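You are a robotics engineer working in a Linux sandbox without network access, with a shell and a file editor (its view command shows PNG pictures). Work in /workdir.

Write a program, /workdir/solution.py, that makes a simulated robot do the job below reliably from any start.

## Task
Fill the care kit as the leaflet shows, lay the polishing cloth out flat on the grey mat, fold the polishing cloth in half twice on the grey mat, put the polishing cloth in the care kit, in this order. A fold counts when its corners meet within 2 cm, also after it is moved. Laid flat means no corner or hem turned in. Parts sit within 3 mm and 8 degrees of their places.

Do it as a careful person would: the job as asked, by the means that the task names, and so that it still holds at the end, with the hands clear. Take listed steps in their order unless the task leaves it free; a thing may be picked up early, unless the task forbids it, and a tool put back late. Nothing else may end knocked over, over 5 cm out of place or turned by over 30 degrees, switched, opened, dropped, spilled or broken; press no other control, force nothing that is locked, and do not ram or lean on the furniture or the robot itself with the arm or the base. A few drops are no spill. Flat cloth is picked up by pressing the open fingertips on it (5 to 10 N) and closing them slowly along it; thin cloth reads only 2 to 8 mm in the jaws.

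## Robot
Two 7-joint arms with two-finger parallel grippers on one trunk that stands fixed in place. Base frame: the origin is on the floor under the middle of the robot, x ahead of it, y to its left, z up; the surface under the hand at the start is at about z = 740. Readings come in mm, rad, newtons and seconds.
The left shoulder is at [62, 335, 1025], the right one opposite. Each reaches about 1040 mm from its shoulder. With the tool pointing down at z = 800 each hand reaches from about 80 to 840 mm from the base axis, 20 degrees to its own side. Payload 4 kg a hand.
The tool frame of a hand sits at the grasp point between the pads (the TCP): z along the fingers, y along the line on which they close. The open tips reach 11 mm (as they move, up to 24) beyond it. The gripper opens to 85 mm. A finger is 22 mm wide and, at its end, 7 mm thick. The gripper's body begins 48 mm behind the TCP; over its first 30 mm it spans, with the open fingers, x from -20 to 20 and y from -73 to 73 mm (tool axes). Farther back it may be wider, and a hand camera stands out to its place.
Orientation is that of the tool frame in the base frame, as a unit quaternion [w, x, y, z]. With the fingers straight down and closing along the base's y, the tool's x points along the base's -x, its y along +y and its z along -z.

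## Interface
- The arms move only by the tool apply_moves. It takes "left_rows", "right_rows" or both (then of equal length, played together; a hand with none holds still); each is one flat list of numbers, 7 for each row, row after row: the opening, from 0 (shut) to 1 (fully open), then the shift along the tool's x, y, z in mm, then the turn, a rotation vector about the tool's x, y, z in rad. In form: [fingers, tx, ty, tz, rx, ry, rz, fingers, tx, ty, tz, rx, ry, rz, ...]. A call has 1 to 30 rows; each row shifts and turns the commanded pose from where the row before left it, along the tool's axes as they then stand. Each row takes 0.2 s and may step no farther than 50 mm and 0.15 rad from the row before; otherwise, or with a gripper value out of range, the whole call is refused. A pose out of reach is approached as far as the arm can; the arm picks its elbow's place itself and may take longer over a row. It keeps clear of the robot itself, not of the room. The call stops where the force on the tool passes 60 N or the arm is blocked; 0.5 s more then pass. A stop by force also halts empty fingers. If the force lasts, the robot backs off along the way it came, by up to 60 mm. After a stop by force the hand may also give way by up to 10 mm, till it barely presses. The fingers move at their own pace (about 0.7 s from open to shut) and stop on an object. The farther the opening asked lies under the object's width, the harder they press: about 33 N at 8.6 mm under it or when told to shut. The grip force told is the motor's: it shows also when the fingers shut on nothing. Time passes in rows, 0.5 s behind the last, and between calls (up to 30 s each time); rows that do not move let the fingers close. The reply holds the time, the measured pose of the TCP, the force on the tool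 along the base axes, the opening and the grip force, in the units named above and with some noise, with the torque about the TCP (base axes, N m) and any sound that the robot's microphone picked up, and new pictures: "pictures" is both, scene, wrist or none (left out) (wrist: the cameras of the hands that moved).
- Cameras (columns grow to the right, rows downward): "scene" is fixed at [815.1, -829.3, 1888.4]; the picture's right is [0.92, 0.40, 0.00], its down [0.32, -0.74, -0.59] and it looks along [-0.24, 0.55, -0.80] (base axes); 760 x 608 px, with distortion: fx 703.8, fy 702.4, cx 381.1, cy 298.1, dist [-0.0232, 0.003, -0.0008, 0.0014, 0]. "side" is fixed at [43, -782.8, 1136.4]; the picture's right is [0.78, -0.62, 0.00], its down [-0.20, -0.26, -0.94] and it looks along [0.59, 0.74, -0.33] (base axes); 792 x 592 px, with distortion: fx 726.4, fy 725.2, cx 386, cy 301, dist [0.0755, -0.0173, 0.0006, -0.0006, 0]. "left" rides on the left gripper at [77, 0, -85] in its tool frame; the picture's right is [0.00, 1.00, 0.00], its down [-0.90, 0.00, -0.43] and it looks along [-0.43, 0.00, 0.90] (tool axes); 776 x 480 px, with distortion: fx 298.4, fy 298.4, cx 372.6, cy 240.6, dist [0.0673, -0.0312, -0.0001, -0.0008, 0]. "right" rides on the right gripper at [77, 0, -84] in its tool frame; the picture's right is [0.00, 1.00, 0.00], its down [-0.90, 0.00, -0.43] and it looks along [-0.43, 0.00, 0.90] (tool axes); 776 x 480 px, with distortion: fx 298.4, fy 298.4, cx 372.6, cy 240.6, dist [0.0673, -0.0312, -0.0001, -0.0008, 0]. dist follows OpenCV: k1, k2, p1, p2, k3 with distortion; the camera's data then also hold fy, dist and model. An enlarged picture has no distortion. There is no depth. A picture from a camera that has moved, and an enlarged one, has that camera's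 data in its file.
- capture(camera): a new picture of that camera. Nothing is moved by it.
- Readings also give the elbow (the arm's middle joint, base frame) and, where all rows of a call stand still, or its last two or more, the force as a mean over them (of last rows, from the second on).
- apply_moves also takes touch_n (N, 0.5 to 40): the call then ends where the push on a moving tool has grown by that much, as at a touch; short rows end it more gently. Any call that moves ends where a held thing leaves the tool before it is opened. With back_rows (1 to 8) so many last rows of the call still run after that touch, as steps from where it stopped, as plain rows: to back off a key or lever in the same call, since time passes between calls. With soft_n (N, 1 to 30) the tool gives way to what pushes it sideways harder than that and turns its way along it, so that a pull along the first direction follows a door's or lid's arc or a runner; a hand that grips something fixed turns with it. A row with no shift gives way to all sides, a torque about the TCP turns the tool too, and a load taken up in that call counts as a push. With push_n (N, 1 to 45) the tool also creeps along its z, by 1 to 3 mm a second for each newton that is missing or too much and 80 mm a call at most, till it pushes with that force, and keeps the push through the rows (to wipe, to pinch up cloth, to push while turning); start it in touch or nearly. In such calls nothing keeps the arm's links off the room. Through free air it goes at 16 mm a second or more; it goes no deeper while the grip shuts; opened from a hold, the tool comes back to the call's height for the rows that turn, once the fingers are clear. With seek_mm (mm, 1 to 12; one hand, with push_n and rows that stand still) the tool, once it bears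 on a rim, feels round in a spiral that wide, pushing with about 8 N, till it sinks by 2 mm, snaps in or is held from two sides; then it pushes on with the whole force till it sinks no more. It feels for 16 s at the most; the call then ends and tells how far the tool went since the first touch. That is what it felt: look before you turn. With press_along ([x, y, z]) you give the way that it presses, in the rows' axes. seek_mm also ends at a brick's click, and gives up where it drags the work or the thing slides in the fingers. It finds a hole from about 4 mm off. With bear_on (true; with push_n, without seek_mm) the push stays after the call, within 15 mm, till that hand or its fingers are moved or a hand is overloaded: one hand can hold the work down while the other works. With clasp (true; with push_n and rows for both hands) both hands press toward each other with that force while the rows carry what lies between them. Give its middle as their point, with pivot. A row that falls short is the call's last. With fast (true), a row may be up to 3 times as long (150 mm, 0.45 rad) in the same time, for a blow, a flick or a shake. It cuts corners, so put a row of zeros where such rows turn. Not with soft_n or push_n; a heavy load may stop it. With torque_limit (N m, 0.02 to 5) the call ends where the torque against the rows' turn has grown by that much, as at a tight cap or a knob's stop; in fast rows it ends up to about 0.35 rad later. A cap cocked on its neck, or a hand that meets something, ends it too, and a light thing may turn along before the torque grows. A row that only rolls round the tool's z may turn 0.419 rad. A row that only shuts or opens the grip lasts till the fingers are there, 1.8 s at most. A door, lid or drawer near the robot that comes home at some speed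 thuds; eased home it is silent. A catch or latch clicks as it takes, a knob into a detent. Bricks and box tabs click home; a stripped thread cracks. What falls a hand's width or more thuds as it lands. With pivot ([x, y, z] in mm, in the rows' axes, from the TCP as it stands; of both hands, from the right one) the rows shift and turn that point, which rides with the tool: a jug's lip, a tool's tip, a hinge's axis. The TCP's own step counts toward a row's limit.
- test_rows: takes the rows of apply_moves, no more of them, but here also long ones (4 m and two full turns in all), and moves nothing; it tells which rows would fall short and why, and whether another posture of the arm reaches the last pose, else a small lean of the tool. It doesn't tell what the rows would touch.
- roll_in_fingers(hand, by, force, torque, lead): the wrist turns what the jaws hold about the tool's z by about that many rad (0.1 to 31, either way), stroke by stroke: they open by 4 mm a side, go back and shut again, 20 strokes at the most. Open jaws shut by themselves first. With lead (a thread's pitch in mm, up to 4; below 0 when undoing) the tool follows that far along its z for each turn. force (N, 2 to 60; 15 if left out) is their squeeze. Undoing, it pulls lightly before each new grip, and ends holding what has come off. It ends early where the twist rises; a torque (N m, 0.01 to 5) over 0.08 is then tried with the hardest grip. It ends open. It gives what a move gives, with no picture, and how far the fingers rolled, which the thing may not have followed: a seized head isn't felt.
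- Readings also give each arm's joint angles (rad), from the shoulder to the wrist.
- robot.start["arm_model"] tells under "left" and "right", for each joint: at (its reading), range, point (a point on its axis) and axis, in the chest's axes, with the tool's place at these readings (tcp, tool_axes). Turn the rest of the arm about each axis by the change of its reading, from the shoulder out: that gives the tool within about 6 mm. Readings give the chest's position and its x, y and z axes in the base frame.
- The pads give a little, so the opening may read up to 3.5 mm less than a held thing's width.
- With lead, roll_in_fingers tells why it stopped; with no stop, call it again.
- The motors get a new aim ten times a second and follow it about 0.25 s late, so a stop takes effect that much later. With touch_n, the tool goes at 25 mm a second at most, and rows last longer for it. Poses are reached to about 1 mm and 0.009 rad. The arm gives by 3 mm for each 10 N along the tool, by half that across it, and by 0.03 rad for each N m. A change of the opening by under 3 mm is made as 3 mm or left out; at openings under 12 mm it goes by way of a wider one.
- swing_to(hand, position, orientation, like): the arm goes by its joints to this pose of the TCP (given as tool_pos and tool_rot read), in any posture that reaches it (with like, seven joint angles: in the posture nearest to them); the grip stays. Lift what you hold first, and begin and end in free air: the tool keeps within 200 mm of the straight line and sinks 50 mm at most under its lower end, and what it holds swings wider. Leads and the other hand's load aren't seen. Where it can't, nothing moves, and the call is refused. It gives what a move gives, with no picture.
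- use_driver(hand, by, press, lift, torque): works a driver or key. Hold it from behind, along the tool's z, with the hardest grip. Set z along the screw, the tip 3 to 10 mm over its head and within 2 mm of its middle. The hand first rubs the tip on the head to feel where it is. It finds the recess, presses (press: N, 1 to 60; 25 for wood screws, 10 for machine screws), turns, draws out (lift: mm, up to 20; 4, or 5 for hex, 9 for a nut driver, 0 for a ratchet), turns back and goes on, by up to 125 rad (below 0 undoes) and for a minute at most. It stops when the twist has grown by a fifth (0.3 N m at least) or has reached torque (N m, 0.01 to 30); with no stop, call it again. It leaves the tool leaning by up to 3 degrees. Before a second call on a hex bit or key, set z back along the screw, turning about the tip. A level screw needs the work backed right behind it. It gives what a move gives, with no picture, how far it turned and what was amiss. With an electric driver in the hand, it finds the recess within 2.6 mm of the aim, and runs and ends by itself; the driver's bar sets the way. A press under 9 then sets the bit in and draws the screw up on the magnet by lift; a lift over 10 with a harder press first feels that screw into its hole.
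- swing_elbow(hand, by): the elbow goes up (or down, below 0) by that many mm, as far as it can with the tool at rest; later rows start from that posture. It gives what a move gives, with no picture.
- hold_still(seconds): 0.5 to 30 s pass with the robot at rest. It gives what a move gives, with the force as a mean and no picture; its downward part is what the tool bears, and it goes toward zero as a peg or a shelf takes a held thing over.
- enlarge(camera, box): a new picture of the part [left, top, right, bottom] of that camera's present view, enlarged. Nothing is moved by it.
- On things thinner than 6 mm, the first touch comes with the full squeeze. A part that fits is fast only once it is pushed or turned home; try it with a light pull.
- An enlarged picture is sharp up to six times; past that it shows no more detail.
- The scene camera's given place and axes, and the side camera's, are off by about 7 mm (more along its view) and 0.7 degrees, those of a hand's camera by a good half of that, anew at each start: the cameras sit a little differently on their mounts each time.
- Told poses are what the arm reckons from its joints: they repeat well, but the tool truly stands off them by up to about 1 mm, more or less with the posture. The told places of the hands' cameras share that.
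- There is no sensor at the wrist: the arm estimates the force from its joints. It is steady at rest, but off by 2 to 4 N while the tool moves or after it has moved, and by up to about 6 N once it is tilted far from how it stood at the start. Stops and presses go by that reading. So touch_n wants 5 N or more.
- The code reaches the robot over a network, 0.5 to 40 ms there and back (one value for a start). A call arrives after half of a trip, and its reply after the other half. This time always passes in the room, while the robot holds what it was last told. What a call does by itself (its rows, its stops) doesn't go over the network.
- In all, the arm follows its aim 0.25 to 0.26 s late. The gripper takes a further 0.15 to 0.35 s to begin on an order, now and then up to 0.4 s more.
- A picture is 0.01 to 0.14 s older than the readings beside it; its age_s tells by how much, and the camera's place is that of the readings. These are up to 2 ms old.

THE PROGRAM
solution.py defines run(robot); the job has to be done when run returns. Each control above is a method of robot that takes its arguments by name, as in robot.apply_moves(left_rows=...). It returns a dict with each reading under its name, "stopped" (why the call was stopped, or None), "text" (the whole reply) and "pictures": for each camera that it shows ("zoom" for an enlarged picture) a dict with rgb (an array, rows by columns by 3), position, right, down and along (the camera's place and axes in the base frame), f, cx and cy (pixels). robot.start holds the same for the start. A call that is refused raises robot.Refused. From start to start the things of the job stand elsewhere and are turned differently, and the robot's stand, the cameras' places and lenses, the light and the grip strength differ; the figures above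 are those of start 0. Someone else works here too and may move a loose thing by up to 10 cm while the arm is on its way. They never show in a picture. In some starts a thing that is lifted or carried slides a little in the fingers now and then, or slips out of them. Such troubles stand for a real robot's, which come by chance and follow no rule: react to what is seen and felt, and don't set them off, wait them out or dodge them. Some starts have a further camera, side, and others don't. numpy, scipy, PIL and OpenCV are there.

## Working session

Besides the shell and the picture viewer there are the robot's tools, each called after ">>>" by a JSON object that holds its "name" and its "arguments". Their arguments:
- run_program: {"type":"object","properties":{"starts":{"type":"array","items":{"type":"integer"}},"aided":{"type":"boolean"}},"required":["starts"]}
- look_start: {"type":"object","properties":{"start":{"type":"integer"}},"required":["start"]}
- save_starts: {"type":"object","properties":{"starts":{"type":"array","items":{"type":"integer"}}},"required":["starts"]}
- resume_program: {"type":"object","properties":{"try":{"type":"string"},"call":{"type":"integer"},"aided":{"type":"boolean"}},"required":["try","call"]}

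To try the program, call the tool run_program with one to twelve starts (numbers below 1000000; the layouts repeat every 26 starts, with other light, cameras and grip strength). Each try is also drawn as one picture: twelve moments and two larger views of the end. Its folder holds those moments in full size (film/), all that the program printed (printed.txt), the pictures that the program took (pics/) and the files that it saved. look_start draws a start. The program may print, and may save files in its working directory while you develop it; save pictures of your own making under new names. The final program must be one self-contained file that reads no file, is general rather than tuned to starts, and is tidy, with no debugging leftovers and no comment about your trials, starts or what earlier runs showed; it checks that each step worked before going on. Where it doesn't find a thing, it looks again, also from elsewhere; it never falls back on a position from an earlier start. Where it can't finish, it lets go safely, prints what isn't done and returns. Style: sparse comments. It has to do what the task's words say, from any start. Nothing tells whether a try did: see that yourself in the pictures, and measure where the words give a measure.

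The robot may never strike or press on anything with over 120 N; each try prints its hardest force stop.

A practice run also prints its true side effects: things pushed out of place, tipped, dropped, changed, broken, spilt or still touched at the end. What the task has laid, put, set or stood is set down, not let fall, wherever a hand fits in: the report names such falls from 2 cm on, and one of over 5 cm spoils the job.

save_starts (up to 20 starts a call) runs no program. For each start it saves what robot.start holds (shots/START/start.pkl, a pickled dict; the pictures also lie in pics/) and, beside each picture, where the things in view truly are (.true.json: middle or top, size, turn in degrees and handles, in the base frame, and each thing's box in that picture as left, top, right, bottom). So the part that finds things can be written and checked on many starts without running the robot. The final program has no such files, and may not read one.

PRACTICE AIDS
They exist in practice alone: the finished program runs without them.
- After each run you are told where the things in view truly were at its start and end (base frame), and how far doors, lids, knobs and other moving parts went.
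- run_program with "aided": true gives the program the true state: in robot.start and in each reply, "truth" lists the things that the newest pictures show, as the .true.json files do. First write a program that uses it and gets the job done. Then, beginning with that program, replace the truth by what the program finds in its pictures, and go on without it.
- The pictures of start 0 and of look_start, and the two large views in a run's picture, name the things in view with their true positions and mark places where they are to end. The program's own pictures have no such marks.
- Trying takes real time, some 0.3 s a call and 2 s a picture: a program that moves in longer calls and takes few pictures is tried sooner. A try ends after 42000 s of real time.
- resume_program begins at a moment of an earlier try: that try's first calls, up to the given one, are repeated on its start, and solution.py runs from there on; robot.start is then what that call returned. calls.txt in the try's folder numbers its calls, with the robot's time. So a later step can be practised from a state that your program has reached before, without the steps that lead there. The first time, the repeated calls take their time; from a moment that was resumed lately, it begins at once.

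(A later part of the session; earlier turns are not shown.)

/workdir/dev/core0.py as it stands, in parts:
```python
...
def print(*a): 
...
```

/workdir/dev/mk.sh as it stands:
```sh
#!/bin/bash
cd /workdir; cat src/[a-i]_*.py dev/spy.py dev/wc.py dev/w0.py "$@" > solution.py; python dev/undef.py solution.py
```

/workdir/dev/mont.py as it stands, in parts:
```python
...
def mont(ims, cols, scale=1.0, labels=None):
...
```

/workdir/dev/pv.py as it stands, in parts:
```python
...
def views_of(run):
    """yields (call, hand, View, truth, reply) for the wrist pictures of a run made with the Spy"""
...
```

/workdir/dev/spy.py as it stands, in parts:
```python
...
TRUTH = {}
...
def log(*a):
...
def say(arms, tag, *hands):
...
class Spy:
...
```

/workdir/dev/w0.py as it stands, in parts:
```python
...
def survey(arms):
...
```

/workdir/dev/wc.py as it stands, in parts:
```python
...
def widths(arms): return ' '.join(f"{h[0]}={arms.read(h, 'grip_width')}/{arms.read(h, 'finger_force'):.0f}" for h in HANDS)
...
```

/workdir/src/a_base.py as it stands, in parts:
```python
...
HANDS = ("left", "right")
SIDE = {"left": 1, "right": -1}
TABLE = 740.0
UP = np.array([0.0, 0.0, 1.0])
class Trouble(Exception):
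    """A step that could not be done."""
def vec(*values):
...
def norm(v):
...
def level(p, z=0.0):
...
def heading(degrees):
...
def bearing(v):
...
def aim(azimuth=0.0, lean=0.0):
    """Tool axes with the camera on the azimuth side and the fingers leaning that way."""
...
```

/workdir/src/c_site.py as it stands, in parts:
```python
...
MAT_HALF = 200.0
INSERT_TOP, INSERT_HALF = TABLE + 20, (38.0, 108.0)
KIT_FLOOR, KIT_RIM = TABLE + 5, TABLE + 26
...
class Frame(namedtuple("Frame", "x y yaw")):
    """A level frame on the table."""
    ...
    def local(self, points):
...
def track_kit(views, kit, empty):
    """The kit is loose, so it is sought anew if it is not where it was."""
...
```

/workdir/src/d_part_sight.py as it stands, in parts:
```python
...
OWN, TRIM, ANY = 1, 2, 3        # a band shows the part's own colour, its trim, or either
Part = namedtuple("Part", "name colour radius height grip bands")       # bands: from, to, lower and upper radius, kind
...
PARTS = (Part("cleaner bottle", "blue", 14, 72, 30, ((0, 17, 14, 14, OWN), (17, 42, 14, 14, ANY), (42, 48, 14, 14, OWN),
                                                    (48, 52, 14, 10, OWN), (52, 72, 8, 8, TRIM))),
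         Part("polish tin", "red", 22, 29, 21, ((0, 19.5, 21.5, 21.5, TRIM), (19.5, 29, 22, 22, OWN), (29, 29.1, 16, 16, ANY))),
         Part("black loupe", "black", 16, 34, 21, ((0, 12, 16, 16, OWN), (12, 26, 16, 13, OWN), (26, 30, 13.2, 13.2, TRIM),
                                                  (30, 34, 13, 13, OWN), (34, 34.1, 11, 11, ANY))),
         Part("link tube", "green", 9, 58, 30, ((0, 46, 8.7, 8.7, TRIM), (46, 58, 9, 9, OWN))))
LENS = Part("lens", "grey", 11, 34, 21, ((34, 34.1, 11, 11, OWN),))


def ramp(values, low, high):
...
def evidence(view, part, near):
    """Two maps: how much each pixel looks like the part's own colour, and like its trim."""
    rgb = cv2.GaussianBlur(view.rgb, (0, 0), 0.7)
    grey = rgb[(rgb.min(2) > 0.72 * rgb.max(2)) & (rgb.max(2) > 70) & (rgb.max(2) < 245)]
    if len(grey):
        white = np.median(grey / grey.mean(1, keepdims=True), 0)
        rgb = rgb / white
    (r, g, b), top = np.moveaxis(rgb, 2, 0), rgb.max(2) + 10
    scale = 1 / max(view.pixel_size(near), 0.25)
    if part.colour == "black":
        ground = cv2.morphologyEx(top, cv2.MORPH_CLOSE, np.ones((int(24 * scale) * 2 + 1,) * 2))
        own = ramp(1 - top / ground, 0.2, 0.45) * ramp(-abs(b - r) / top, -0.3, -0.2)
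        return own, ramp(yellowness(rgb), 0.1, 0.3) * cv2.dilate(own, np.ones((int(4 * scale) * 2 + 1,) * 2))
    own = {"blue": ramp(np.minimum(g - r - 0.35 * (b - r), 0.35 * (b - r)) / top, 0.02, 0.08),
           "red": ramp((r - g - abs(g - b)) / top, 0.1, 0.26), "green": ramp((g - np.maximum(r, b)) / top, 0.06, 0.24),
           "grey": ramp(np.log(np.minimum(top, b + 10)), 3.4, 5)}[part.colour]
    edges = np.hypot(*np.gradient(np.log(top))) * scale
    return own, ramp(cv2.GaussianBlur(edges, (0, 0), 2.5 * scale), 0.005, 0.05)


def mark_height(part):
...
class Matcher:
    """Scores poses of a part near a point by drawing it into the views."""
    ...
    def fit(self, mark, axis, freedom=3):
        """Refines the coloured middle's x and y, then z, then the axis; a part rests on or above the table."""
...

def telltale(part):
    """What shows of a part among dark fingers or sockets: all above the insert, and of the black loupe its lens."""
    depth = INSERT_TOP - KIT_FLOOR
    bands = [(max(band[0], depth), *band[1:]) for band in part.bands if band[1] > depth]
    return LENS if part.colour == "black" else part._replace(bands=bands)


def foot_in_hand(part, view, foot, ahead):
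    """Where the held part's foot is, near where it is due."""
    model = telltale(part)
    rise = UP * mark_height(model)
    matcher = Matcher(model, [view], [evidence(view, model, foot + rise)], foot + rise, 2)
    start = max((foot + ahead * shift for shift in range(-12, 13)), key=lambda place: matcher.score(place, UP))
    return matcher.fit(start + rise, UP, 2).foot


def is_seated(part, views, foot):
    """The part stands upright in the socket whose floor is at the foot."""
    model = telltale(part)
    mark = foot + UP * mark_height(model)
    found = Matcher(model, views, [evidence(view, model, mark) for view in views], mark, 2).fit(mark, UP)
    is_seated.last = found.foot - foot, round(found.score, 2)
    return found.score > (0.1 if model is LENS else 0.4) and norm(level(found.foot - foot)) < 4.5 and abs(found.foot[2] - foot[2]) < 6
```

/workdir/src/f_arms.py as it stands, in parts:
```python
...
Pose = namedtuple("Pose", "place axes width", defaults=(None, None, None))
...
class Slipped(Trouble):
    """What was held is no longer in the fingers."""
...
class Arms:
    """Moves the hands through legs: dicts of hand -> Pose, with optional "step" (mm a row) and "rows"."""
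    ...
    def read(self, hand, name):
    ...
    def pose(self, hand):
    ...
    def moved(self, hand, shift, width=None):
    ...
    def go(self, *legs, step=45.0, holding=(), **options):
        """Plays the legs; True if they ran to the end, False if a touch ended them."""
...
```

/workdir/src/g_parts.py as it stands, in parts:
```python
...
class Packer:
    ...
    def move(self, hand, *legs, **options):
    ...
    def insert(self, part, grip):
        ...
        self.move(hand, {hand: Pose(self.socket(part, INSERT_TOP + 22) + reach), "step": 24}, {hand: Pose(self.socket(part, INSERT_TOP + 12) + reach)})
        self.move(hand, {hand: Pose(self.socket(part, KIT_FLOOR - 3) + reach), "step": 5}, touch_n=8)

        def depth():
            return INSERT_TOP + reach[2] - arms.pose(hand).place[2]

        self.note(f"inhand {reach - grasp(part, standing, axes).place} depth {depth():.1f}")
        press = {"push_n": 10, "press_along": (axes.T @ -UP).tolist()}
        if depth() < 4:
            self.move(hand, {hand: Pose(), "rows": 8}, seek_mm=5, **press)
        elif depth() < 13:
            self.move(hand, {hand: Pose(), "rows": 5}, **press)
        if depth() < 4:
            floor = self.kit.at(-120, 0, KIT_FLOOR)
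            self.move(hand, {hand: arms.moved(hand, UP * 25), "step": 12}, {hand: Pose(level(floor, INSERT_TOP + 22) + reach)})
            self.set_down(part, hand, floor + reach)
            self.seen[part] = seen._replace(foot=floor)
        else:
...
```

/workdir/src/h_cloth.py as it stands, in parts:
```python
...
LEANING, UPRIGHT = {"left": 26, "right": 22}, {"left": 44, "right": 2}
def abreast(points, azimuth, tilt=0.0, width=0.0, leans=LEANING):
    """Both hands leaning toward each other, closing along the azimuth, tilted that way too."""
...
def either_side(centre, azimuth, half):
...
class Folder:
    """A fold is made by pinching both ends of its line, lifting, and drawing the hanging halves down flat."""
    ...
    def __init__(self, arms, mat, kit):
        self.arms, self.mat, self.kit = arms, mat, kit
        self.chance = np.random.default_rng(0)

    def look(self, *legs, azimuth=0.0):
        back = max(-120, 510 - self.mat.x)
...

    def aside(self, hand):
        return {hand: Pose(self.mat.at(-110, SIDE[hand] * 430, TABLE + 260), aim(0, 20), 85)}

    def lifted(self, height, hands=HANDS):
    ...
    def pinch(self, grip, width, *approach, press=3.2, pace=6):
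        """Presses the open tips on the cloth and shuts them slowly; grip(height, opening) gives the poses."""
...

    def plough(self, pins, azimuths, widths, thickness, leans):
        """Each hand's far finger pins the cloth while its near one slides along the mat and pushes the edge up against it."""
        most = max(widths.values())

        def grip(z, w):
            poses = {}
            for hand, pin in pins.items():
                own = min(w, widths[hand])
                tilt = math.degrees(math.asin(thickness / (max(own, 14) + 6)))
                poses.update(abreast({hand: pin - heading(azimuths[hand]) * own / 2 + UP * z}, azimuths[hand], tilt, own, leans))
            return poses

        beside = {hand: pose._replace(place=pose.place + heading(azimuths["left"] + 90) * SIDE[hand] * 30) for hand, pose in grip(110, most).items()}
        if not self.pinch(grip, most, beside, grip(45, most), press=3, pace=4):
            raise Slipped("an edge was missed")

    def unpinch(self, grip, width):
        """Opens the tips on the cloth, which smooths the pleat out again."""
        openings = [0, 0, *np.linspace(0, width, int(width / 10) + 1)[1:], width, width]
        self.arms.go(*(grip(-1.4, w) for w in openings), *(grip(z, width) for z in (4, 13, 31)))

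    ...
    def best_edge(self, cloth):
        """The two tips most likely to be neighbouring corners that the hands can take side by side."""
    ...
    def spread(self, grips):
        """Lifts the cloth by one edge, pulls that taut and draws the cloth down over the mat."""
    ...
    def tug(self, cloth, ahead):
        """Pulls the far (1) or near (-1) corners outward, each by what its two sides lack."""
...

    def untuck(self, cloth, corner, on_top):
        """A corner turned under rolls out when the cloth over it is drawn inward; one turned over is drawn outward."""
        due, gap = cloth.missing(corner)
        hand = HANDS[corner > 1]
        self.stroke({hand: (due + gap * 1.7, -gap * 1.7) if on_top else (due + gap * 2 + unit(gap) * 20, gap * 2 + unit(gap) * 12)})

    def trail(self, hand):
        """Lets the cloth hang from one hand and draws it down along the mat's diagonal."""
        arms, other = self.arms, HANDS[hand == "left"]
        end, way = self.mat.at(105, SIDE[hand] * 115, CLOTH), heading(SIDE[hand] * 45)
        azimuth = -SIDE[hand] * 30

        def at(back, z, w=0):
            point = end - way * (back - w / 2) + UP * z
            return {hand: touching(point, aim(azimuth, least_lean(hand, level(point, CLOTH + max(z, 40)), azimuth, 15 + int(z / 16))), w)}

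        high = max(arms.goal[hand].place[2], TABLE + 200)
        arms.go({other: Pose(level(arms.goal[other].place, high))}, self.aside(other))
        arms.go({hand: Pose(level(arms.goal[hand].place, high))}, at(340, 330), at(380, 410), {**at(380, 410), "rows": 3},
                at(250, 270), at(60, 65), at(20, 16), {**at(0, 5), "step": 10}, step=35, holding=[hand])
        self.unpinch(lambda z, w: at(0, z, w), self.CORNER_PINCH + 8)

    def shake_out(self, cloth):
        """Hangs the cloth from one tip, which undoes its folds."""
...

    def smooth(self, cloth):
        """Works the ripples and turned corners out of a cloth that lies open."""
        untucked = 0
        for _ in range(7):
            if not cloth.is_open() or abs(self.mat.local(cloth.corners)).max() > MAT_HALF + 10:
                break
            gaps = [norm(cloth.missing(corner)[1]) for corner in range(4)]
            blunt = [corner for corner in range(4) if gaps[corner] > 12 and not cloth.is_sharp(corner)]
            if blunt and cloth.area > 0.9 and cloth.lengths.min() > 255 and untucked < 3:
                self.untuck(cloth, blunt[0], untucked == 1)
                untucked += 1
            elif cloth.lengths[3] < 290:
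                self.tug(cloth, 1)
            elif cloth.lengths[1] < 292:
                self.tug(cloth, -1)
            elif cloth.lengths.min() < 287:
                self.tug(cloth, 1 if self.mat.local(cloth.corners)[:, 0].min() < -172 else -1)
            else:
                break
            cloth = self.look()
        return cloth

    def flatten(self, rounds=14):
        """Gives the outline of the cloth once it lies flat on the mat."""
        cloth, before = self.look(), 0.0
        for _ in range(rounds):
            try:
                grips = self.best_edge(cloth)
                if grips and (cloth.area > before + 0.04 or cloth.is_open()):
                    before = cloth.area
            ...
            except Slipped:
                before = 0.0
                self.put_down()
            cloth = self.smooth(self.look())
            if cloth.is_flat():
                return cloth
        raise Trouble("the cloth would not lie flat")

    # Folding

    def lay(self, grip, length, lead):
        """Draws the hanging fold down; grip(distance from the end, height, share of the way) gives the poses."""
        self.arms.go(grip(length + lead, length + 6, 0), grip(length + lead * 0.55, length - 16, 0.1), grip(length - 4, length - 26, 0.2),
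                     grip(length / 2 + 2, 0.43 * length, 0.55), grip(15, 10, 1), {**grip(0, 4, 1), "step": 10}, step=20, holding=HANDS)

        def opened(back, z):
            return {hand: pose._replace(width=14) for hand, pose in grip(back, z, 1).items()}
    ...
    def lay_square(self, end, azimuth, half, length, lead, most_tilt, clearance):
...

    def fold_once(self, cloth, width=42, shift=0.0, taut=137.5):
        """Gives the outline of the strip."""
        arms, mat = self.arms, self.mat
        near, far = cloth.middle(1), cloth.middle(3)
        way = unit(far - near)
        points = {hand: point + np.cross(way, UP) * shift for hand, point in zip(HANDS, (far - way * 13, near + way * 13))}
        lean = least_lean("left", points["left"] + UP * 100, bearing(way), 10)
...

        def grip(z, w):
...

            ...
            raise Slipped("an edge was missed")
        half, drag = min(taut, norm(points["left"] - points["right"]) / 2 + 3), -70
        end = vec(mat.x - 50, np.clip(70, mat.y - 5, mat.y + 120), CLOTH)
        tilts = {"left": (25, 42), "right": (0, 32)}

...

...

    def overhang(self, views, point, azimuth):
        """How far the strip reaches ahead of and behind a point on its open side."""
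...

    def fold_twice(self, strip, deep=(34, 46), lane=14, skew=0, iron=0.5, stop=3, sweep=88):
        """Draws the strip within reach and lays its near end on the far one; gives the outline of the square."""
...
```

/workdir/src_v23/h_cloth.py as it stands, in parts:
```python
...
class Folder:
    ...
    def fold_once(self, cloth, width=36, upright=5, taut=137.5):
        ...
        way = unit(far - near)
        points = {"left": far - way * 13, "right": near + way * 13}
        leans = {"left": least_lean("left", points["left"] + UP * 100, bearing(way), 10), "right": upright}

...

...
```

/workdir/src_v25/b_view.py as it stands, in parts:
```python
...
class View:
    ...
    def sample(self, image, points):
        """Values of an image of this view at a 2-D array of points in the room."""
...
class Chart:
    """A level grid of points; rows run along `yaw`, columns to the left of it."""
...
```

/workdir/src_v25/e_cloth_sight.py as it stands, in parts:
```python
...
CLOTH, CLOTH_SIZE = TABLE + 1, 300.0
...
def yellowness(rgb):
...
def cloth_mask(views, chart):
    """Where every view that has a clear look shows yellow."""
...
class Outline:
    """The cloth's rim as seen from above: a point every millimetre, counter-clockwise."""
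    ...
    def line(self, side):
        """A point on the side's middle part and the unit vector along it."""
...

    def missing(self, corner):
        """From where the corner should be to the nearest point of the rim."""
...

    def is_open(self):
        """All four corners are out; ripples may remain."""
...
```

View /workdir/view/z.png

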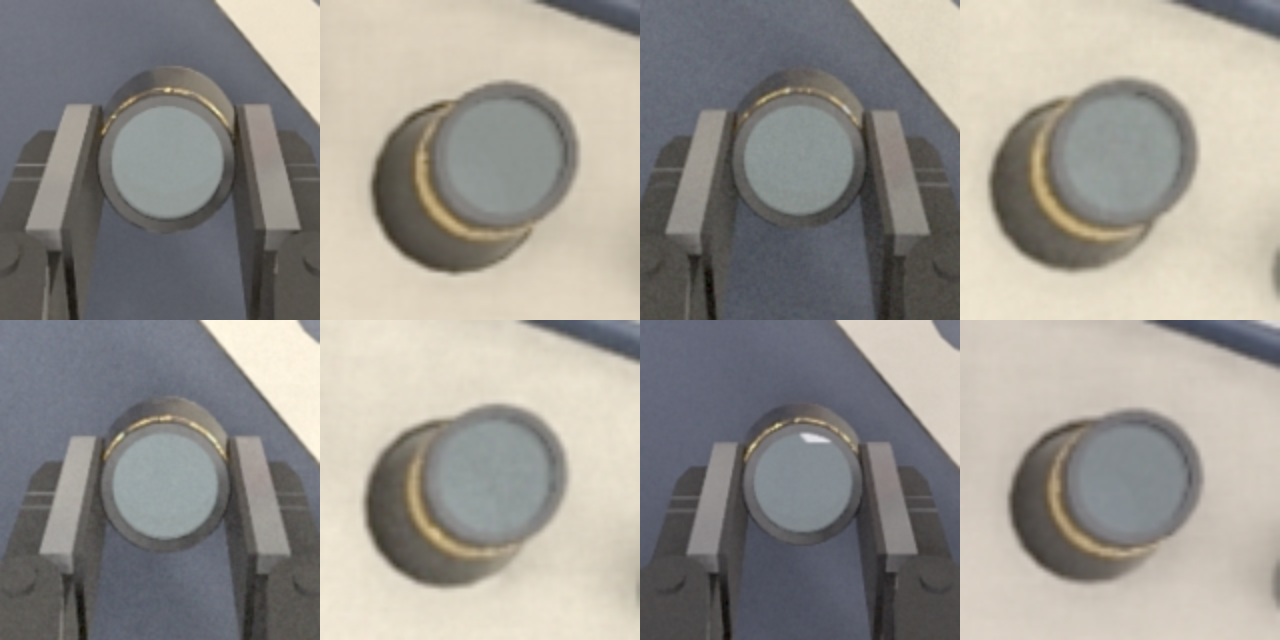

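```bash
cd /workdir; cat > dev/p6.py <<'EOF'
exec(open('/workdir/dev/pv.py').read())
part=PARTS[2]
depth=15
full=part._replace(bands=[(max(b[0], depth), *b[1:]) for b in part.bands if b[1] > depth])
LENS=Part("lens","grey",11,34,21,((31,31.1,11,11,OWN),))
for run in sorted(glob.glob('runs/044_*')):
    V=[x for x in views_of(run) if x[1]=='right']; print(run)
    for a,b in zip(V,V[1:]):
        if b[0]!=a[0]+1 or b[4]['right_finger_force']>4 or b[4]['right_tool_pos'][1]>-200 or b[0]<8: continue
        T=b[3]; k=T['care kit']['centre']; foot=vec(k[0]+112,k[1]-34,745); inside=norm(vec(*T['black loupe']['centre'])-foot)<25; out=[]
        views=[a[2],b[2]]
        for model in (full,LENS):
            mark=foot+UP*mark_height(model)
            f=Matcher(model,views,[evidence(v,model,mark) for v in views],mark,2).fit(mark,UP); out+=[np.round(f.foot-foot,1),round(f.score,2)]
        ring=part._replace(bands=((26,30,13.2,13.2,OWN),(30,34,13,13,TRIM)))
        maps=[evidence(v,part,foot)[::-1] for v in views]; maps=[(m[0],m[0]*0) for m in maps]
        f=Matcher(ring,views,maps,foot+UP*28,2).fit(foot+UP*28,UP); out+=[np.round(f.foot-foot,1),round(f.score,2)]
        print('  ',b[0],inside,*out)
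EOF
python dev/p6.py
```

```text
runs/044_start312
   18 False [ 0.6 -1.  -0.5] 0.48 [-3.7 -0.2 -5. ] 0.09 [-2. 15. -5.] 0.0
   30 False [ 1.1 -0.8 -2.1] 0.48 [-4.2  0.  -5. ] 0.08 [ 6.5  8.7 -5. ] 0.0
   50 True [ 0.8 -1.6  0.3] 0.62 [ 1.9 -1.6 -0.7] 0.2 [ 1.1 -1.6  1.1] 0.3
   51 True [ 1.7 -1.7 -2. ] 0.58 [ 1.  -1.1  1.6] 0.22 [ 1.7 -3.   1.5] 0.28
   53 True [ 0.2 -0.5  1.4] 0.58 [ 1.  -1.4  1.3] 0.25 [ 1.7 -3.9  2.1] 0.28
   73 True [ 1.1 -1.6  0.1] 0.59 [ 1.6 -1.6  0.3] 0.2 [ 1.7 -2.4  1.3] 0.29
runs/044_start317
   19 False [ 0.4  1.1 -2.2] 0.48 [21.9  1.1 -5. ] 0.11 [-3.7 13.  -5. ] 0.01
   40 False [-0.6  1.6 -1.8] 0.47 [ 21.3 -14.8  -5. ] 0.08 [-0.1 12.7 -5. ] 0.0
   60 True [-1.6  1.  -0.3] 0.63 [-0.9  0.7 -1.4] 0.19 [-0.8  0.4 -1.3] 0.31
   72 True [-0.8  1.3 -2. ] 0.64 [-0.4  1.2 -1.9] 0.21 [-1.4  1.2  0.6] 0.33
runs/044_start319
   20 False [-0.  -0.3 -2.1] 0.49 [21.2 -0.7 -5. ] 0.11 [-8.   5.9 -5. ] 0.03
   31 False [-0.5  0.1 -0.8] 0.48 [22.2 21.7 -5. ] 0.07 [-5.2 13.6 -5. ] 0.01
   42 True [-0.4 -1.   0.2] 0.55 [ 0.6 -1.3 -0.9] 0.18 [ 0.1 -0.3  1.4] 0.29
   63 True [-0.5 -1.   0.5] 0.56 [ 0.7 -1.2 -1.2] 0.18 [-0.3 -1.2  1.7] 0.3
runs/044_start321
   24 False [-0.6  1.1  0.9] 0.41 [ 22.7 -23.8  -5. ] 0.08 [ 3.5  3.5 -5. ] -0.0
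   34 False [ 0.3  0.6 -0.7] 0.41 [  2.9 -13.2   9.2] 0.04 [ 3.5  3.5 -5. ] -0.0
   49 False [-0.8  0.3  1.1] 0.5 [21.6 -7.6 -5. ] 0.11 [ 3.5  3.5 -5. ] -0.0
   68 False [ 0.6  0.3 -1.4] 0.41 [  3.  -12.5  10.3] 0.04 [-1.8  4.8 -5. ] -0.0
   77 False [ 0.6  0.6 -0.3] 0.39 [  2.2 -13.4   9.4] 0.05 [ 3.5  3.5 -5. ] -0.0
   97 False [-0.1  0.5 -1. ] 0.49 [21.7  0.4 -5. ] 0.13 [ 3.5  3.5 -5. ] -0.0
   109 True [-0.9 -1.2  0.8] 0.65 [-0.  -1.8 -1. ] 0.17 [-0.8 -1.3  2.5] 0.29
   129 True [-1.7 -1.3  0.7] 0.63 [-1.1 -1.9 -1.2] 0.17 [-1.9 -2.1  2.8] 0.3
```

```bash
cd /workdir; python - <<'EOF'
import re
p='src/d_part_sight.py'; s=open(p).read()
s=s.replace('''LENS = Part("lens", "grey", 11, 34, 21, ((34, 34.1, 11, 11, OWN),))
''','''LENS = Part("loupe's lens", "grey", 11, 34, 21, ((31, 31.1, 11, 11, OWN),))
RING = Part("loupe's ring", "gold", 13, 34, 21, ((26, 30, 13.2, 13.2, OWN), (30, 34, 13, 13, TRIM)))
''')
s=s.replace('''    if part.colour == "black":
        ground''','''    if part.colour in ("black", "gold"):
        ground''')
s=s.replace('''        return own, ramp(yellowness(rgb), 0.1, 0.3) * cv2.dilate(own, np.ones((int(4 * scale) * 2 + 1,) * 2))
''','''        gold = ramp(yellowness(rgb), 0.1, 0.3) * cv2.dilate(own, np.ones((int(4 * scale) * 2 + 1,) * 2))
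        return (own, gold) if part.colour == "black" else (gold, 0 * own)
''')
s=s.replace('''def telltale(part):
    """What shows of a part among dark fingers or sockets: all above the insert, and of the black loupe its lens."""''','''def telltale(part, for_black):
    """What shows of a part among dark fingers or sockets: all above the insert, but of the black loupe only a bright detail."""''')
s=s.replace('return LENS if part.colour == "black" else','return for_black if part.colour == "black" else')
s=s.replace('''    model = telltale(part)
    rise''','''    model = telltale(part, LENS)
    rise''').replace('''    model = telltale(part)
    mark''','''    model = telltale(part, RING)
    mark''').replace('(0.1 if model is LENS else 0.4) and norm(level(found.foot - foot)) < 4.5','(0.13 if model is RING else 0.4) and norm(level(found.foot - foot)) < 5')
open(p,'w').write(s)
p='src/g_parts.py'; s=open(p).read()
old=s[s.index('        if depth() < 4:\n            self.move(hand, {hand: Pose(), "rows": 8}'):s.index('        if depth() < 4:\n            floor')]
s=s.replace(old,'''        if depth() < 12:
            self.move(hand, {hand: Pose(), "rows": 5}, **press)
        if depth() < 4:
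            self.move(hand, {hand: Pose(), "rows": 8}, seek_mm=5, **press)
''')
open(p,'w').write(s)
EOF
for s in 156 164 171 175 157 158; do echo == $s; grep -v "swing\|ease" runs/024_start$s/log.txt | head -16 | cut -c1-200; done; cat dev/rel.py
```

```text
== 156
cal [615, -60, 0] [615.0, -60.0, 740.0] {'left': array([-5.5,  0.4,  5.9, -1.8,  2.6,  1. ]), 'right': array([-1.4,  0.4, -1.5, -0.3, -0.9, -1.2])}
{'shift': 3.5} {'width': 42}
[5] t=28.9 flatten
  [6] see A=0.415 L=[342, 57, 293, 152] tips=[83, 119, 81, 85, 100] T [[506, -50], [457, -130], [724, -157], [728, 84]] open=0.44 top=772 max=345
[6] t=32.2 spread
   pinch 38 l=6.7/11 r=6.3/11
  [19] see A=0.853 L=[284, 288, 290, 235] tips=[83, 101, 63, 99] T [[482, 86], [473, -207], [768, -187], [744, 23]] open=0.9 top=762 max=395
[19] t=63.5 tug
  [21] see A=0.885 L=[292, 286, 289, 244] tips=[84, 104, 70, 97] T [[486, 88], [477, -205], [771, -202], [749, 23]] open=0.93 top=758 max=407
[21] t=71.2 tug
  [23] see A=0.877 L=[285, 285, 291, 243] tips=[82, 103, 72, 99] T [[492, 90], [495, -201], [790, -174], [756, 42]] open=0.92 top=758 max=398
[23] t=78.8 tug
  [25] see A=0.874 L=[281, 286, 284, 249] tips=[83, 97, 76, 96] T [[502, 102], [516, -188], [801, -155], [764, 61]] open=0.92 top=758 max=394
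[25] t=86.8 tug
  [27] see A=0.839 L=[284, 285, 264, 254] tips=[83, 106, 75, 95] T [[513, 118], [536, -172], [821, -130], [775, 81]] open=0.91 top=757 max=395
[27] t=94.8 tug
== 164
cal [665, 41, 0] [665.0, 40.0, 740.0] {'left': array([-2.1,  4.9,  3. ,  1.2,  1.7, -3.6]), 'right': array([-2.7,  2.8, -6.2, -1.2,  3.6, -2.4])}
{'shift': 0} {'width': 50, 'bare': 9}
[5] t=25.2 flatten
  [6] see A=0.420 L=[342, 56, 299, 145] tips=[119, 85, 85, 94, 89] T [[513, 56], [465, -18], [734, -42], [734, 198]] open=0.44 top=767 max=345
[6] t=28.3 spread
   pinch 38 l=5.6/25 r=2.3/4
  [18] see A=0.813 L=[275, 288, 267, 248] tips=[83, 102, 88, 97] T [[532, 184], [540, -108], [808, -90], [812, 127]] open=0.85 top=766 max=389
TROUBLE Trouble('the cloth would not lie flat')
[18] t=60.4 trouble | l p=[545.1, 155.6, 1000.2] F=[1.2, -0.1, 2.6] w=85.2 gf=0.1 | r p=[545.1, -74.6, 1000.3] F=[-0.9, -1.2, -1.3] w=85.2 gf=0.0
== 171
cal [566, -10, 0] [565.0, -10.0, 740.0] {'left': array([-0.4,  2. , -3.7,  0.9,  3.5, -1.1]), 'right': array([-0.4, -4.4, -1. , -1.3,  1.1, -0.9])}
{'shift': 0} {'width': 42, 'bare': 9}
[5] t=25.7 flatten
  [6] see A=0.422 L=[338, 58, 296, 142] tips=[115, 85, 86, 98, 94] T [[441, 35], [395, -40], [659, -67], [658, 176]] open=0.45 top=772 max=340
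[6] t=28.8 spread
   pinch 38 l=6.5/13 r=1.6/41
  [16] see A=0.787 L=[271, 284, 261, 231] tips=[89, 102, 92, 96] T [[446, 140], [448, -150], [711, -138], [702, 59]] open=0.81 top=766 max=384
TROUBLE Trouble('the cloth would not lie flat')
[16] t=62.3 trouble | l p=[509.6, 105.3, 999.9] F=[0.5, -0.6, 0.4] w=84.8 gf=0.0 | r p=[510.2, -124.4, 1000.4] F=[-1.6, 0.7, 0.0] w=85.2 gf=0.1
== 175
cal [663, 89, 0] [665.0, 90.0, 740.0] {'left': array([ 0.1,  3.8, -8.8,  1.7, -2.1, -1.8]), 'right': array([-5.5,  3.5, -1.5, -0.6,  1.6, -0.9])}
{'shift': 3.5, 'width': 30} {'width': 50}
[5] t=25.4 flatten
  [6] see A=0.421 L=[341, 56, 294, 156] tips=[75, 116, 84, 110, 87, 98] T [[565, 168], [521, 91], [788, 74], [782, 315]] open=0.44 top=770 max=344
[6] t=28.4 spread
   pinch 38 l=7.3/12 r=7.3/13
    <13> stopped in row 3 (right hand): the held thing left the tool; the commanded pose is now the measured one
[13] t=48.5 put_down
  [20] see A=0.423 L=[303, 119, 368, 37] tips=[89, 103, 77, 85, 124] T [[614, 10], [501, -22], [720, 19], [810, 181]] open=0.45 top=781 max=370
TROUBLE Trouble('the cloth would not lie flat')
[20] t=68.2 trouble | l p=[542.6, 203.8, 999.8] F=[-0.1, -2.5, 1.2] w=85.1 gf=0.0 | r p=[543.7, -26.0, 1000.6] F=[-0.7, 2.0, -0.2] w=85.1 gf=0.0
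== 157
cal [715, -10, 0] [715.0, -10.0, 740.0] {'left': array([-1.5,  1.2, -3.1,  2. ,  2.7, -1.3]), 'right': array([-2.8,  2.5,  9.9,  0.5, -0.7,  0.9])}
{'shift': 0} {'width': 42, 'bare': 9}
[5] t=28.8 flatten
  [6] see A=0.420 L=[346, 58, 300, 142] tips=[86, 120, 83, 85, 97] T [[600, 24], [531, -37], [783, -134], [853, 94]] open=0.44 top=772 max=348
[6] t=31.9 spread
   pinch 38 l=4.5/8 r=1.9/26
  [17] see A=0.877 L=[278, 291, 291, 261] tips=[87, 101, 89, 97] T [[571, 134], [570, -162], [865, -141], [852, 123]] open=0.92 top=760 max=403
[17] t=62.2 tug
  [19] see A=0.943 L=[287, 289, 299, 293] tips=[91, 96, 91, 95] T [[582, 134], [570, -158], [871, -159], [872, 136]] open=0.97 top=748 max=421
[19] t=71.2 tug
  [21] see A=0.953 L=[294, 299, 299, 292] tips=[89, 96, 92, 85] T [[570, 140], [570, -162], [870, -159], [868, 136]] open=0.99 top=748 max=424
[21] t=78.0 fold_once
   pinch 42 l=2.4/4 r=2.4/4
  [27] see A=0.489 L=[301, 148, 298, 145] tips=[87, 99, 95, 95] T [[563, -110], [563, -107], [844, -2], [842, -5]] open=0.51 top=752 max=301
[27] t=107.5 fold_twice
   pinch 42 l=2.9/8 r=2.9/3
== 158
cal [667, -10, 0] [665.0, -10.0, 740.0] {'left': array([-0.8,  1.5, -3.1, -0.9,  1.3,  2.2]), 'right': array([-2.1, -0.6, -3.1,  0.2,  0.5,  6.1])}
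{'shift': 3.5, 'width': 30} {'width': 50}
[5] t=28.8 flatten
  [6] see A=0.417 L=[149, 343, 56, 295] tips=[75, 117, 80, 86, 97] T [[545, 4], [524, -85], [785, -22], [710, 206]] open=0.44 top=772 max=345
[6] t=31.8 spread
   pinch 38 l=6.4/8 r=2.0/20
  [16] see A=0.857 L=[275, 287, 290, 254] tips=[86, 107, 92, 100] T [[534, 141], [517, -151], [808, -135], [809, 122]] open=0.89 top=763 max=400
[16] t=60.3 tug
  [18] see A=0.941 L=[287, 285, 297, 295] tips=[88, 102, 90, 97] T [[543, 145], [516, -143], [815, -157], [832, 138]] open=0.98 top=746 max=423
[18] t=68.1 tug
  [20] see A=0.954 L=[295, 297, 300, 293] tips=[87, 100, 91, 88] T [[534, 154], [514, -147], [815, -157], [830, 136]] open=0.99 top=748 max=424
[20] t=74.3 fold_once
   pinch 30 l=2.0/4 r=2.9/3
  [27] see A=0.488 L=[299, 148, 295, 155] tips=[91, 107, 92, 95] T [[510, -115], [514, -110], [796, -3], [793, -25]] open=0.51 top=751 max=307
[27] t=104.8 fold_twice
   pinch 50 l=4.3/21 r=3.2/21
# corner offsets per stage:  python dev/rel.py 023
import sys,glob,re,numpy as np
for d in sorted(glob.glob(f'/workdir/runs/{sys.argv[1]}_*'),key=lambda s:int(s.split('start')[1])):
    out=[];stage=''
    for l in open(d+'/log.txt'):
        m=re.match(r'\[\d+\] t=\S+ (\w+)$',l.strip())
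        if m: stage=m[1]; continue
        if 'TROUBLE' in l: out.append(l.strip()[:70])
        m=re.search(r'see A=.*T (\[\[.*\]\])',l)
        if m and stage in('fold_once','fold_twice','stow','square_up'):
            C=np.array(eval(m[1])); D=np.linalg.norm(C[:,None]-C[None],axis=2)
            if D.max()<200:
                R=C-C.mean(0); out.append(f"{stage[-5:]} {D.max():.0f} "+' '.join(f"{x:+.0f},{y:+.0f}" for x,y in R))
            elif stage=='fold_once':
                out.append("once "+' '.join(f"{x:+d},{y:+d}" for x,y in (C[1]-C[0],C[2]-C[3])))
    print(d.split('start')[1],' | '.join(out))
```

```bash
cd /workdir; python - <<'EOF'
import sys,glob,cv2,numpy as np
sys.path.insert(0,'dev'); exec(open('dev/pv.py').read())
ims=[];lab=[]
for s,calls in ((156,(6,19)),(164,(6,18)),(171,(6,16)),(157,(6,17))):
    V=list(views_of(f'runs/024_start{s}'))
    for c in calls:
        vs=[v for n,h,v,T,r in V if n==c]; T=[T for n,h,v,T,r in V if n==c][0]; m=T['grey mat_top']['top']
        ch=Chart(vec(m[0],m[1],742),(230,230),1.0)
        im=vs[0].sample(vs[0].rgb,ch.points)[::-1,::-1,::-1]
        ims.append(np.uint8(np.clip(im,0,255)).copy()); lab.append(f"{s}/{c}")
cv2.imwrite('view/z.png',mont(ims,4,0.85,lab))
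EOF
```

```text
(no output)
```

View /workdir/view/z.png

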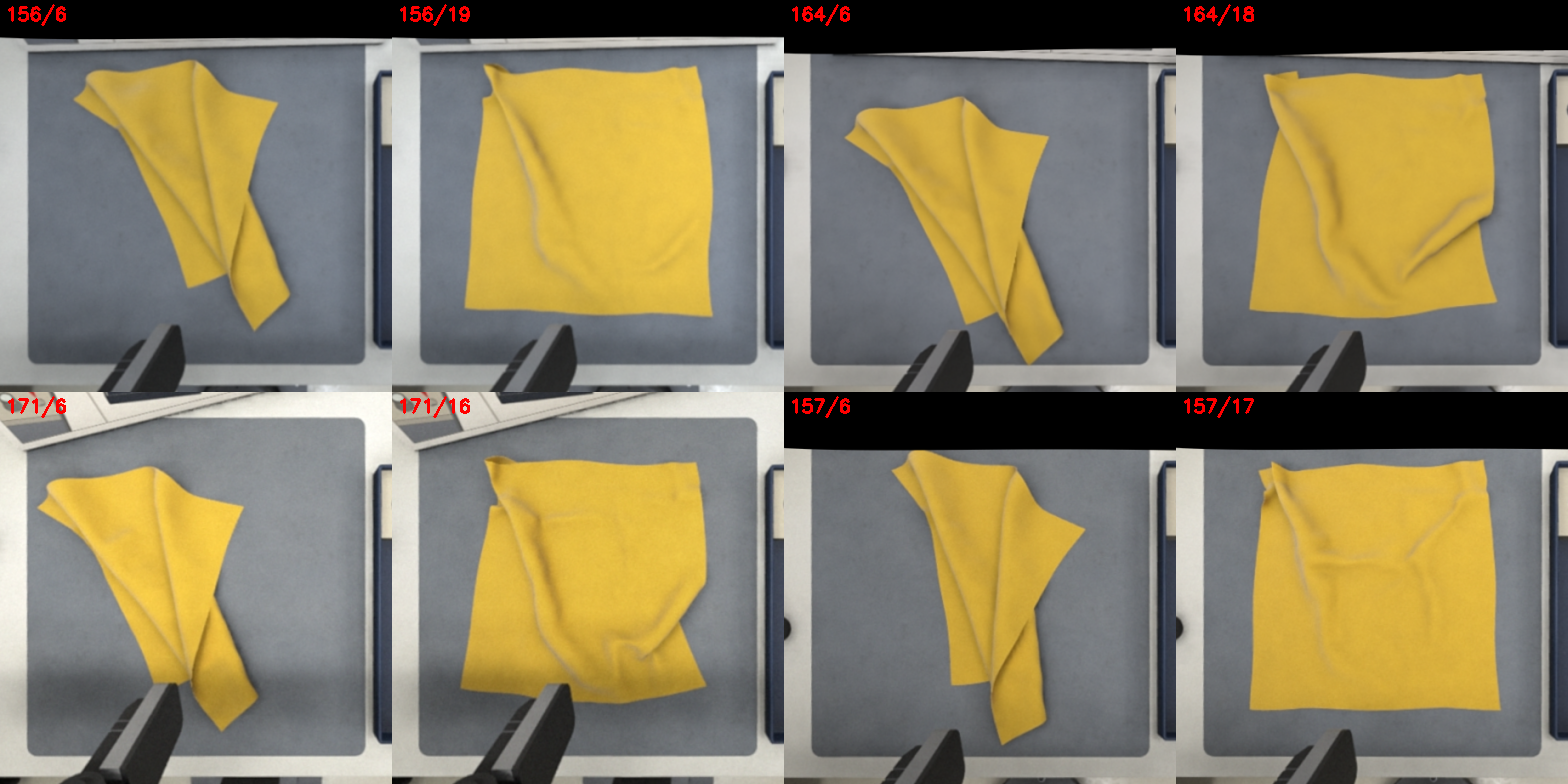

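```bash
cd /workdir; cp -r src src_v44; python - <<'EOF'
p='src/h_cloth.py'; s=open(p).read()
def cut(a,b,new=''):
    global s
    i=s.index(a); j=s.index(b,i) if b else len(s); s=s[:i]+new+s[j:]
cut('    def untuck(','    def trail(')
cut('    def smooth(','    # Folding','''    def smooth(self, cloth):
        """Works the ripples out of a cloth that lies open, for as long as that helps."""
        for _ in range(5):
            if not (cloth.is_open() and self.on_mat(cloth)):
                break
            if cloth.lengths[3] < 290:
                self.tug(cloth, 1)
            elif cloth.lengths[1] < 292:
                self.tug(cloth, -1)
            elif cloth.lengths.min() < 287:
                self.tug(cloth, 1 if self.mat.local(cloth.corners)[:, 0].min() < -172 else -1)
            else:
                break
            before, cloth = cloth, self.look()
            if cloth.area < before.area + (0 if cloth.area > 0.92 else 0.035):
                break
        return cloth

    def flatten(self, cloth):
        """One round: spreads the cloth by an edge or, where that has stopped helping, shakes it out."""
        grips, before, self.last_area = self.best_edge(cloth), self.last_area, 0.0
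        if grips and (cloth.area > before + 0.04 or cloth.area > 0.75):
            self.spread(grips)
            self.last_area = cloth.area
        else:
            self.shake_out(cloth)
        return self.smooth(self.look())

''')
s=s.replace('''        self.chance = np.random.default_rng(0)
''','''        self.chance = np.random.default_rng(0)
        self.last_area, self.stage = 0.0, 0
''')
s=s.replace('''    def aside(self, hand):''','''    def on_mat(self, cloth):
        return abs(self.mat.local(cloth.points)).max() < MAT_HALF + 2

    def in_kit(self, cloth):
        x, y = self.kit.local(cloth.points).T
        return -260 < x.min() and x.max() < -INSERT_HALF[0] and abs(y).max() < INSERT_HALF[1]

    def aside(self, hand):''')
s=s.replace('def fold_once(self, cloth, width=42, shift=0.0, taut=137.5):','def fold_once(self, cloth, width=42):')
s=s.replace('points = {hand: point + np.cross(way, UP) * shift for hand, point in zip(HANDS, (far - way * 13, near + way * 13))}','points = {"left": far - way * 13, "right": near + way * 13}')
s=s.replace('''        half, drag = min(taut, norm(points["left"] - points["right"]) / 2 + 3), -70
        end = vec(mat.x - 50, np.clip(70, mat.y - 5, mat.y + 120), CLOTH)
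''','''        half, drag = min(137.5, norm(points["left"] - points["right"]) / 2 + 3), np.interp(mat.x, (565, 615), (-79, -70))
        end = vec(mat.x - np.interp(mat.x, (565, 615), (35, 50)), np.clip(70, mat.y - 5, mat.y + 120), CLOTH)
''')
cut('    def overhang(',None,'''    def fold_twice(self, strip):
        """Draws the strip within reach and lays its near end on the far one; gives the outline of the square."""
        arms, mat, deep = self.arms, self.mat, {"left": 34, "right": 46}
        point, along = strip.line(2)
        frame = Frame(*point[:2], bearing(along))
        x, y = frame.local(strip.points).T
        close = y[x < x.min() + 40]
        lanes = {"left": close.max() - 17, "right": close.min() + 14}
        pins = {hand: frame.at(x[abs(y - lanes[hand]) < 8].min() + deep[hand], lanes[hand]) for hand in HANDS}
        self.plough(pins, frame.yaw, {hand: deep[hand] + 12 for hand in HANDS}, 2.0, UPRIGHT)
        views = arms.look({hand: arms.moved(hand, UP * 50 + along * 15) for hand in HANDS}, step=15, holding=HANDS, free=False)
        beneath = Chart(frame.at(x[y < close.min() + 60].min() + 26, close.min() + 45), (10, 35), 1.0, frame.yaw)
        self.note(f"beneath {cloth_mask(views.values(), beneath).mean():.2f}")

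        end = Frame(min(680, mat.x + 60), np.clip(20, mat.y - 60, mat.y + 60) - 75, 0)

        def at(x, z, share, width=0, ahead=0):
            """Both hands; with the whole share of the way gone, the held end is due at x."""
            points = {hand: end.at(x + ahead - (deep[hand] - 3 * (hand == "left")) * share, lanes[hand] - close.min(), CLOTH + z) for hand in HANDS}
            return abreast(points, end.yaw, 0, width, UPRIGHT)

        views = arms.look(at(-255, 75, -0.4), at(-205, 100, -0.2), at(-150, 112, 0), step=20, holding=HANDS, free=False)
        chart = Chart(end.at(0, 75, CLOTH + 1), (110, 150), 1.0)
        points = chart.points[cloth_mask(views.values(), chart) > 0]
        if not len(points):
            raise Slipped("the strip's far end is not to be seen")
        tips = [points[np.argmax(points @ heading(SIDE[hand] * 45))] for hand in HANDS]
        end = Frame(*tips[1][:2], bearing(tips[0] - tips[1]) - 90)
        x, y = end.local(points).T
        end = Frame(*end.at(x[y < 30].max(), y[x > -30].min())[:2], end.yaw)
        self.note(f"tail {np.round(end)}")
        arms.go(at(-71, 60, 0.6), at(-18, 20, 1), {**at(-3, 7, 1), "step": 8}, step=20, holding=HANDS)

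        # The far fingers open and brush on, which unrolls the end that was pushed up.
        arms.go(*(at(-3, 7, 1, w, w / 4) for w in (14, 28, 42, 56, 56, 56)))
        self.note("open")
        arms.go(at(-3, 5.5, 1, 56, 14), {**at(-3, 5.5, 1, 56, 88), "step": 10}, at(-3, 12, 1, 56, 88))
        return self.look(self.lifted(30), {hand: arms.moved(hand, vec(0, SIDE[hand] * 40, 90)) for hand in HANDS}, azimuth=end.yaw)

    def note(self, tag):
        pass

    def look_in_kit(self):
        arms = self.arms
        views = [arms.look({**self.aside("left"), "right": Pose(self.kit.at(-190, y, TABLE + 220), aim(self.kit.yaw, 25), 85)})["right"] for y in (70, -70)]
        self.kit = track_kit(views, self.kit, []) or self.kit
        return views

    def stow(self, square, pin=46, half=58):
        """Hangs the square from its folded edge, which holds all layers, and draws it down into the kit."""
        arms = self.arms
        self.look_in_kit()
        point, across = square.line(1)
        frame = Frame(*point[:2], bearing(across) + 90)
        x, y = frame.local(square.points).T
        centre = (y[x < pin].min() + y[x < pin].max()) / 2
        self.plough(either_side(frame.at(pin, centre), frame.yaw, half), frame.yaw, dict.fromkeys(HANDS, pin + 14), 4.2, LEANING)
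        length = CLOTH_SIZE / 2 - pin
        arms.go({hand: arms.moved(hand, heading(frame.yaw) * 40 + UP * (length + 42)) for hand in HANDS}, step=30, holding=HANDS)
        self.note("hang")
        self.lay_square(self.kit.at(-192, 0, KIT_FLOOR + 1), self.kit.yaw, half, length, 30, 28, 45)
        arms.go(self.lifted(60))
        return Outline(self.look_in_kit(), self.kit.at(-150, 0, KIT_FLOOR + 2), self.kit.yaw)

    def reached(self, stage, cloth):
        """The cloth is as it should be after that many steps."""
        shape = (None, cloth.is_flat, cloth.is_strip, cloth.is_square, cloth.is_square)[stage]
        return stage == 0 or shape() and (self.in_kit if stage == 4 else self.on_mat)(cloth)

    def put_away(self):
        """Takes the steps in turn; one that fails is tried again or, if it has spoilt the shape, all are."""
        steps, cloth = (self.flatten, self.fold_once, self.fold_twice, self.stow), self.look()
        for _ in range(60):
            try:
                cloth = steps[self.stage](cloth)
            except (Slipped, Blocked):
                self.put_down()
                cloth = self.look(azimuth=cloth.azimuth * (self.stage > 0))
            if self.reached(self.stage + 1, cloth):
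                self.stage += 1
            elif not self.reached(self.stage, cloth):
                self.stage, self.last_area = 0, 0.0
            if self.stage == len(steps):
                return
        raise Trouble("the cloth would not take its shape")

''')
cut('    def plough(','    def unpinch(','''    def plough(self, pins, azimuth, widths, thickness, leans):
        """Each hand's far finger pins the cloth while its near one slides along the mat and pushes the edge up against it."""
        most = max(widths.values())

        def grip(z, w):
            poses = {}
            for hand, pin in pins.items():
                own = min(w, widths[hand])
                tilt = math.degrees(math.asin(thickness / (max(own, 14) + 6)))
                poses.update(abreast({hand: pin - heading(azimuth) * own / 2 + UP * z}, azimuth, tilt, own, leans))
            return poses

        beside = {hand: pose._replace(place=pose.place + heading(azimuth + 90) * SIDE[hand] * 30) for hand, pose in grip(110, most).items()}
        if not self.pinch(grip, most, beside, grip(45, most), press=3, pace=4):
            raise Slipped("an edge was missed")

''')
open(p,'w').write(s)
p='src/e_cloth_sight.py'; s=open(p).read()
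cut('    def missing(','    def is_open(')
s=s.rstrip()+'''

    def is_strip(self):
        """Halves that miss each other make the shape longer or wider."""
        return self.area > 0.44 and 280 < self.lengths[::2].min() and (self.lengths < (313, 158, 313, 158)).all()

    def is_square(self):
        return self.area > 0.2 and 125 < self.lengths.min() and (self.lengths < (165, 165, 165, 170)).all()


'''
open(p,'w').write(s)
EOF
cat > dev/w1.py <<'EOF'
class Enough(Exception): pass
_reached = Folder.reached
def reached(self, stage, cloth):
    r = _reached(self, stage, cloth)
    if stage: log('   reached', stage, bool(r))
    if not r and self.arms.reply['t'] > LIMIT: raise Enough()
    return r
Folder.reached = reached
_put_down = Folder.put_down
def put_down(self):
    import sys; log('   MISHAP', repr(sys.exc_info()[1])[:150]); _put_down(self)
Folder.put_down = put_down
LIMIT = 400
def run(robot):
    robot = Spy(robot); arms = Arms(robot); mat, kit, views = survey(arms); f = Folder(arms, mat, kit)
    try:
        f.put_away(); log('DONE', arms.reply['t'], f.kit, TRUTH['care kit']['centre'])
    except (Trouble, Enough) as e:
        log('TROUBLE', repr(e)); say(arms, 'trouble', *HANDS)
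EOF
dev/mk.sh dev/w1.py; cat dev/t8.py
```

```text
# dry run with made-up outlines: catches plain bugs and reach trouble
import sys,os; sys.path.insert(0,'/workdir/dev')
from fake import Fake
from truth import start
import inspect
os.makedirs('/tmp/start0',exist_ok=True); os.chdir('/tmp/start0'); open('log.txt','w')
exec(''.join(open('/workdir/src/'+f).read() for f in sorted(os.listdir('/workdir/src')) if f[0]<'i'))
SHAPE=[None]
def cloth_mask(views,chart):
    fr,hx,hy=SHAPE[0]; x,y=np.moveaxis(fr.local(chart.points),-1,0); return np.uint8((abs(x)<hx)&(abs(y)<hy))
class F(Fake):
    def apply_moves(s,**k):
        for h in HANDS:
            rows=k.get(h+'_rows')
            if not rows: continue
            p=np.array(s.r[h+'_tool_pos']); q=s.r[h+'_tool_rot']; A=Rotation.from_quat([*q[1:],q[0]]); L=[]
            for w in np.reshape(rows,(-1,7)):
                p=p+A.apply(w[1:4]); A=A*Rotation.from_rotvec(w[4:]); L.append(stretch(h,Pose(p,A.as_matrix())))
            if max(L)>712 or min(L)<280: print('   reach',h,int(min(L)),int(max(L)),[f.function for f in inspect.stack()[2:5]])
        k.pop('pictures',None); return Fake.apply_moves(s,**k)
Arms.look=lambda self,*legs,free=True,**o:(self.go(*legs,**o),{h:None for h in HANDS})[1]
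Arms.ease=lambda self:None
for mx,my in ((565,-60),(565,90),(715,-10),(715,40),(665,90),(615,-60)):
    print(mx,my); rb=F(start(0)); arms=Arms(rb); mat=Frame(mx,my,0); kit=Frame(mx+92,my-322,0); f=Folder(arms,mat,kit)
    SHAPE[0]=(Frame(mx-10,my,0),145,145); cloth=f.look(); f.tug(cloth,1); f.look(); f.tug(cloth,-1); f.look(); f.untuck(cloth,0,0)
    SHAPE[0]=(Frame(mx-50+22,np.clip(70,my-5,my+120)-60,20),150,75); strip=f.fold_once(cloth,shift=3.5)
    SHAPE[0]=(Frame(np.clip(590,mx-85,mx-20),np.clip(20,my-85,my+85),45),75,75); sq=f.fold_twice(strip,bare=9); sq=f.square_up(sq); print('  ',np.round(f.excess(sq)[3:]),round(sq.azimuth))
    SHAPE[0]=(Frame(*kit.at(-150)[:2],0),75,75); f.stow(sq); print('  t',rb.r['t'])
```

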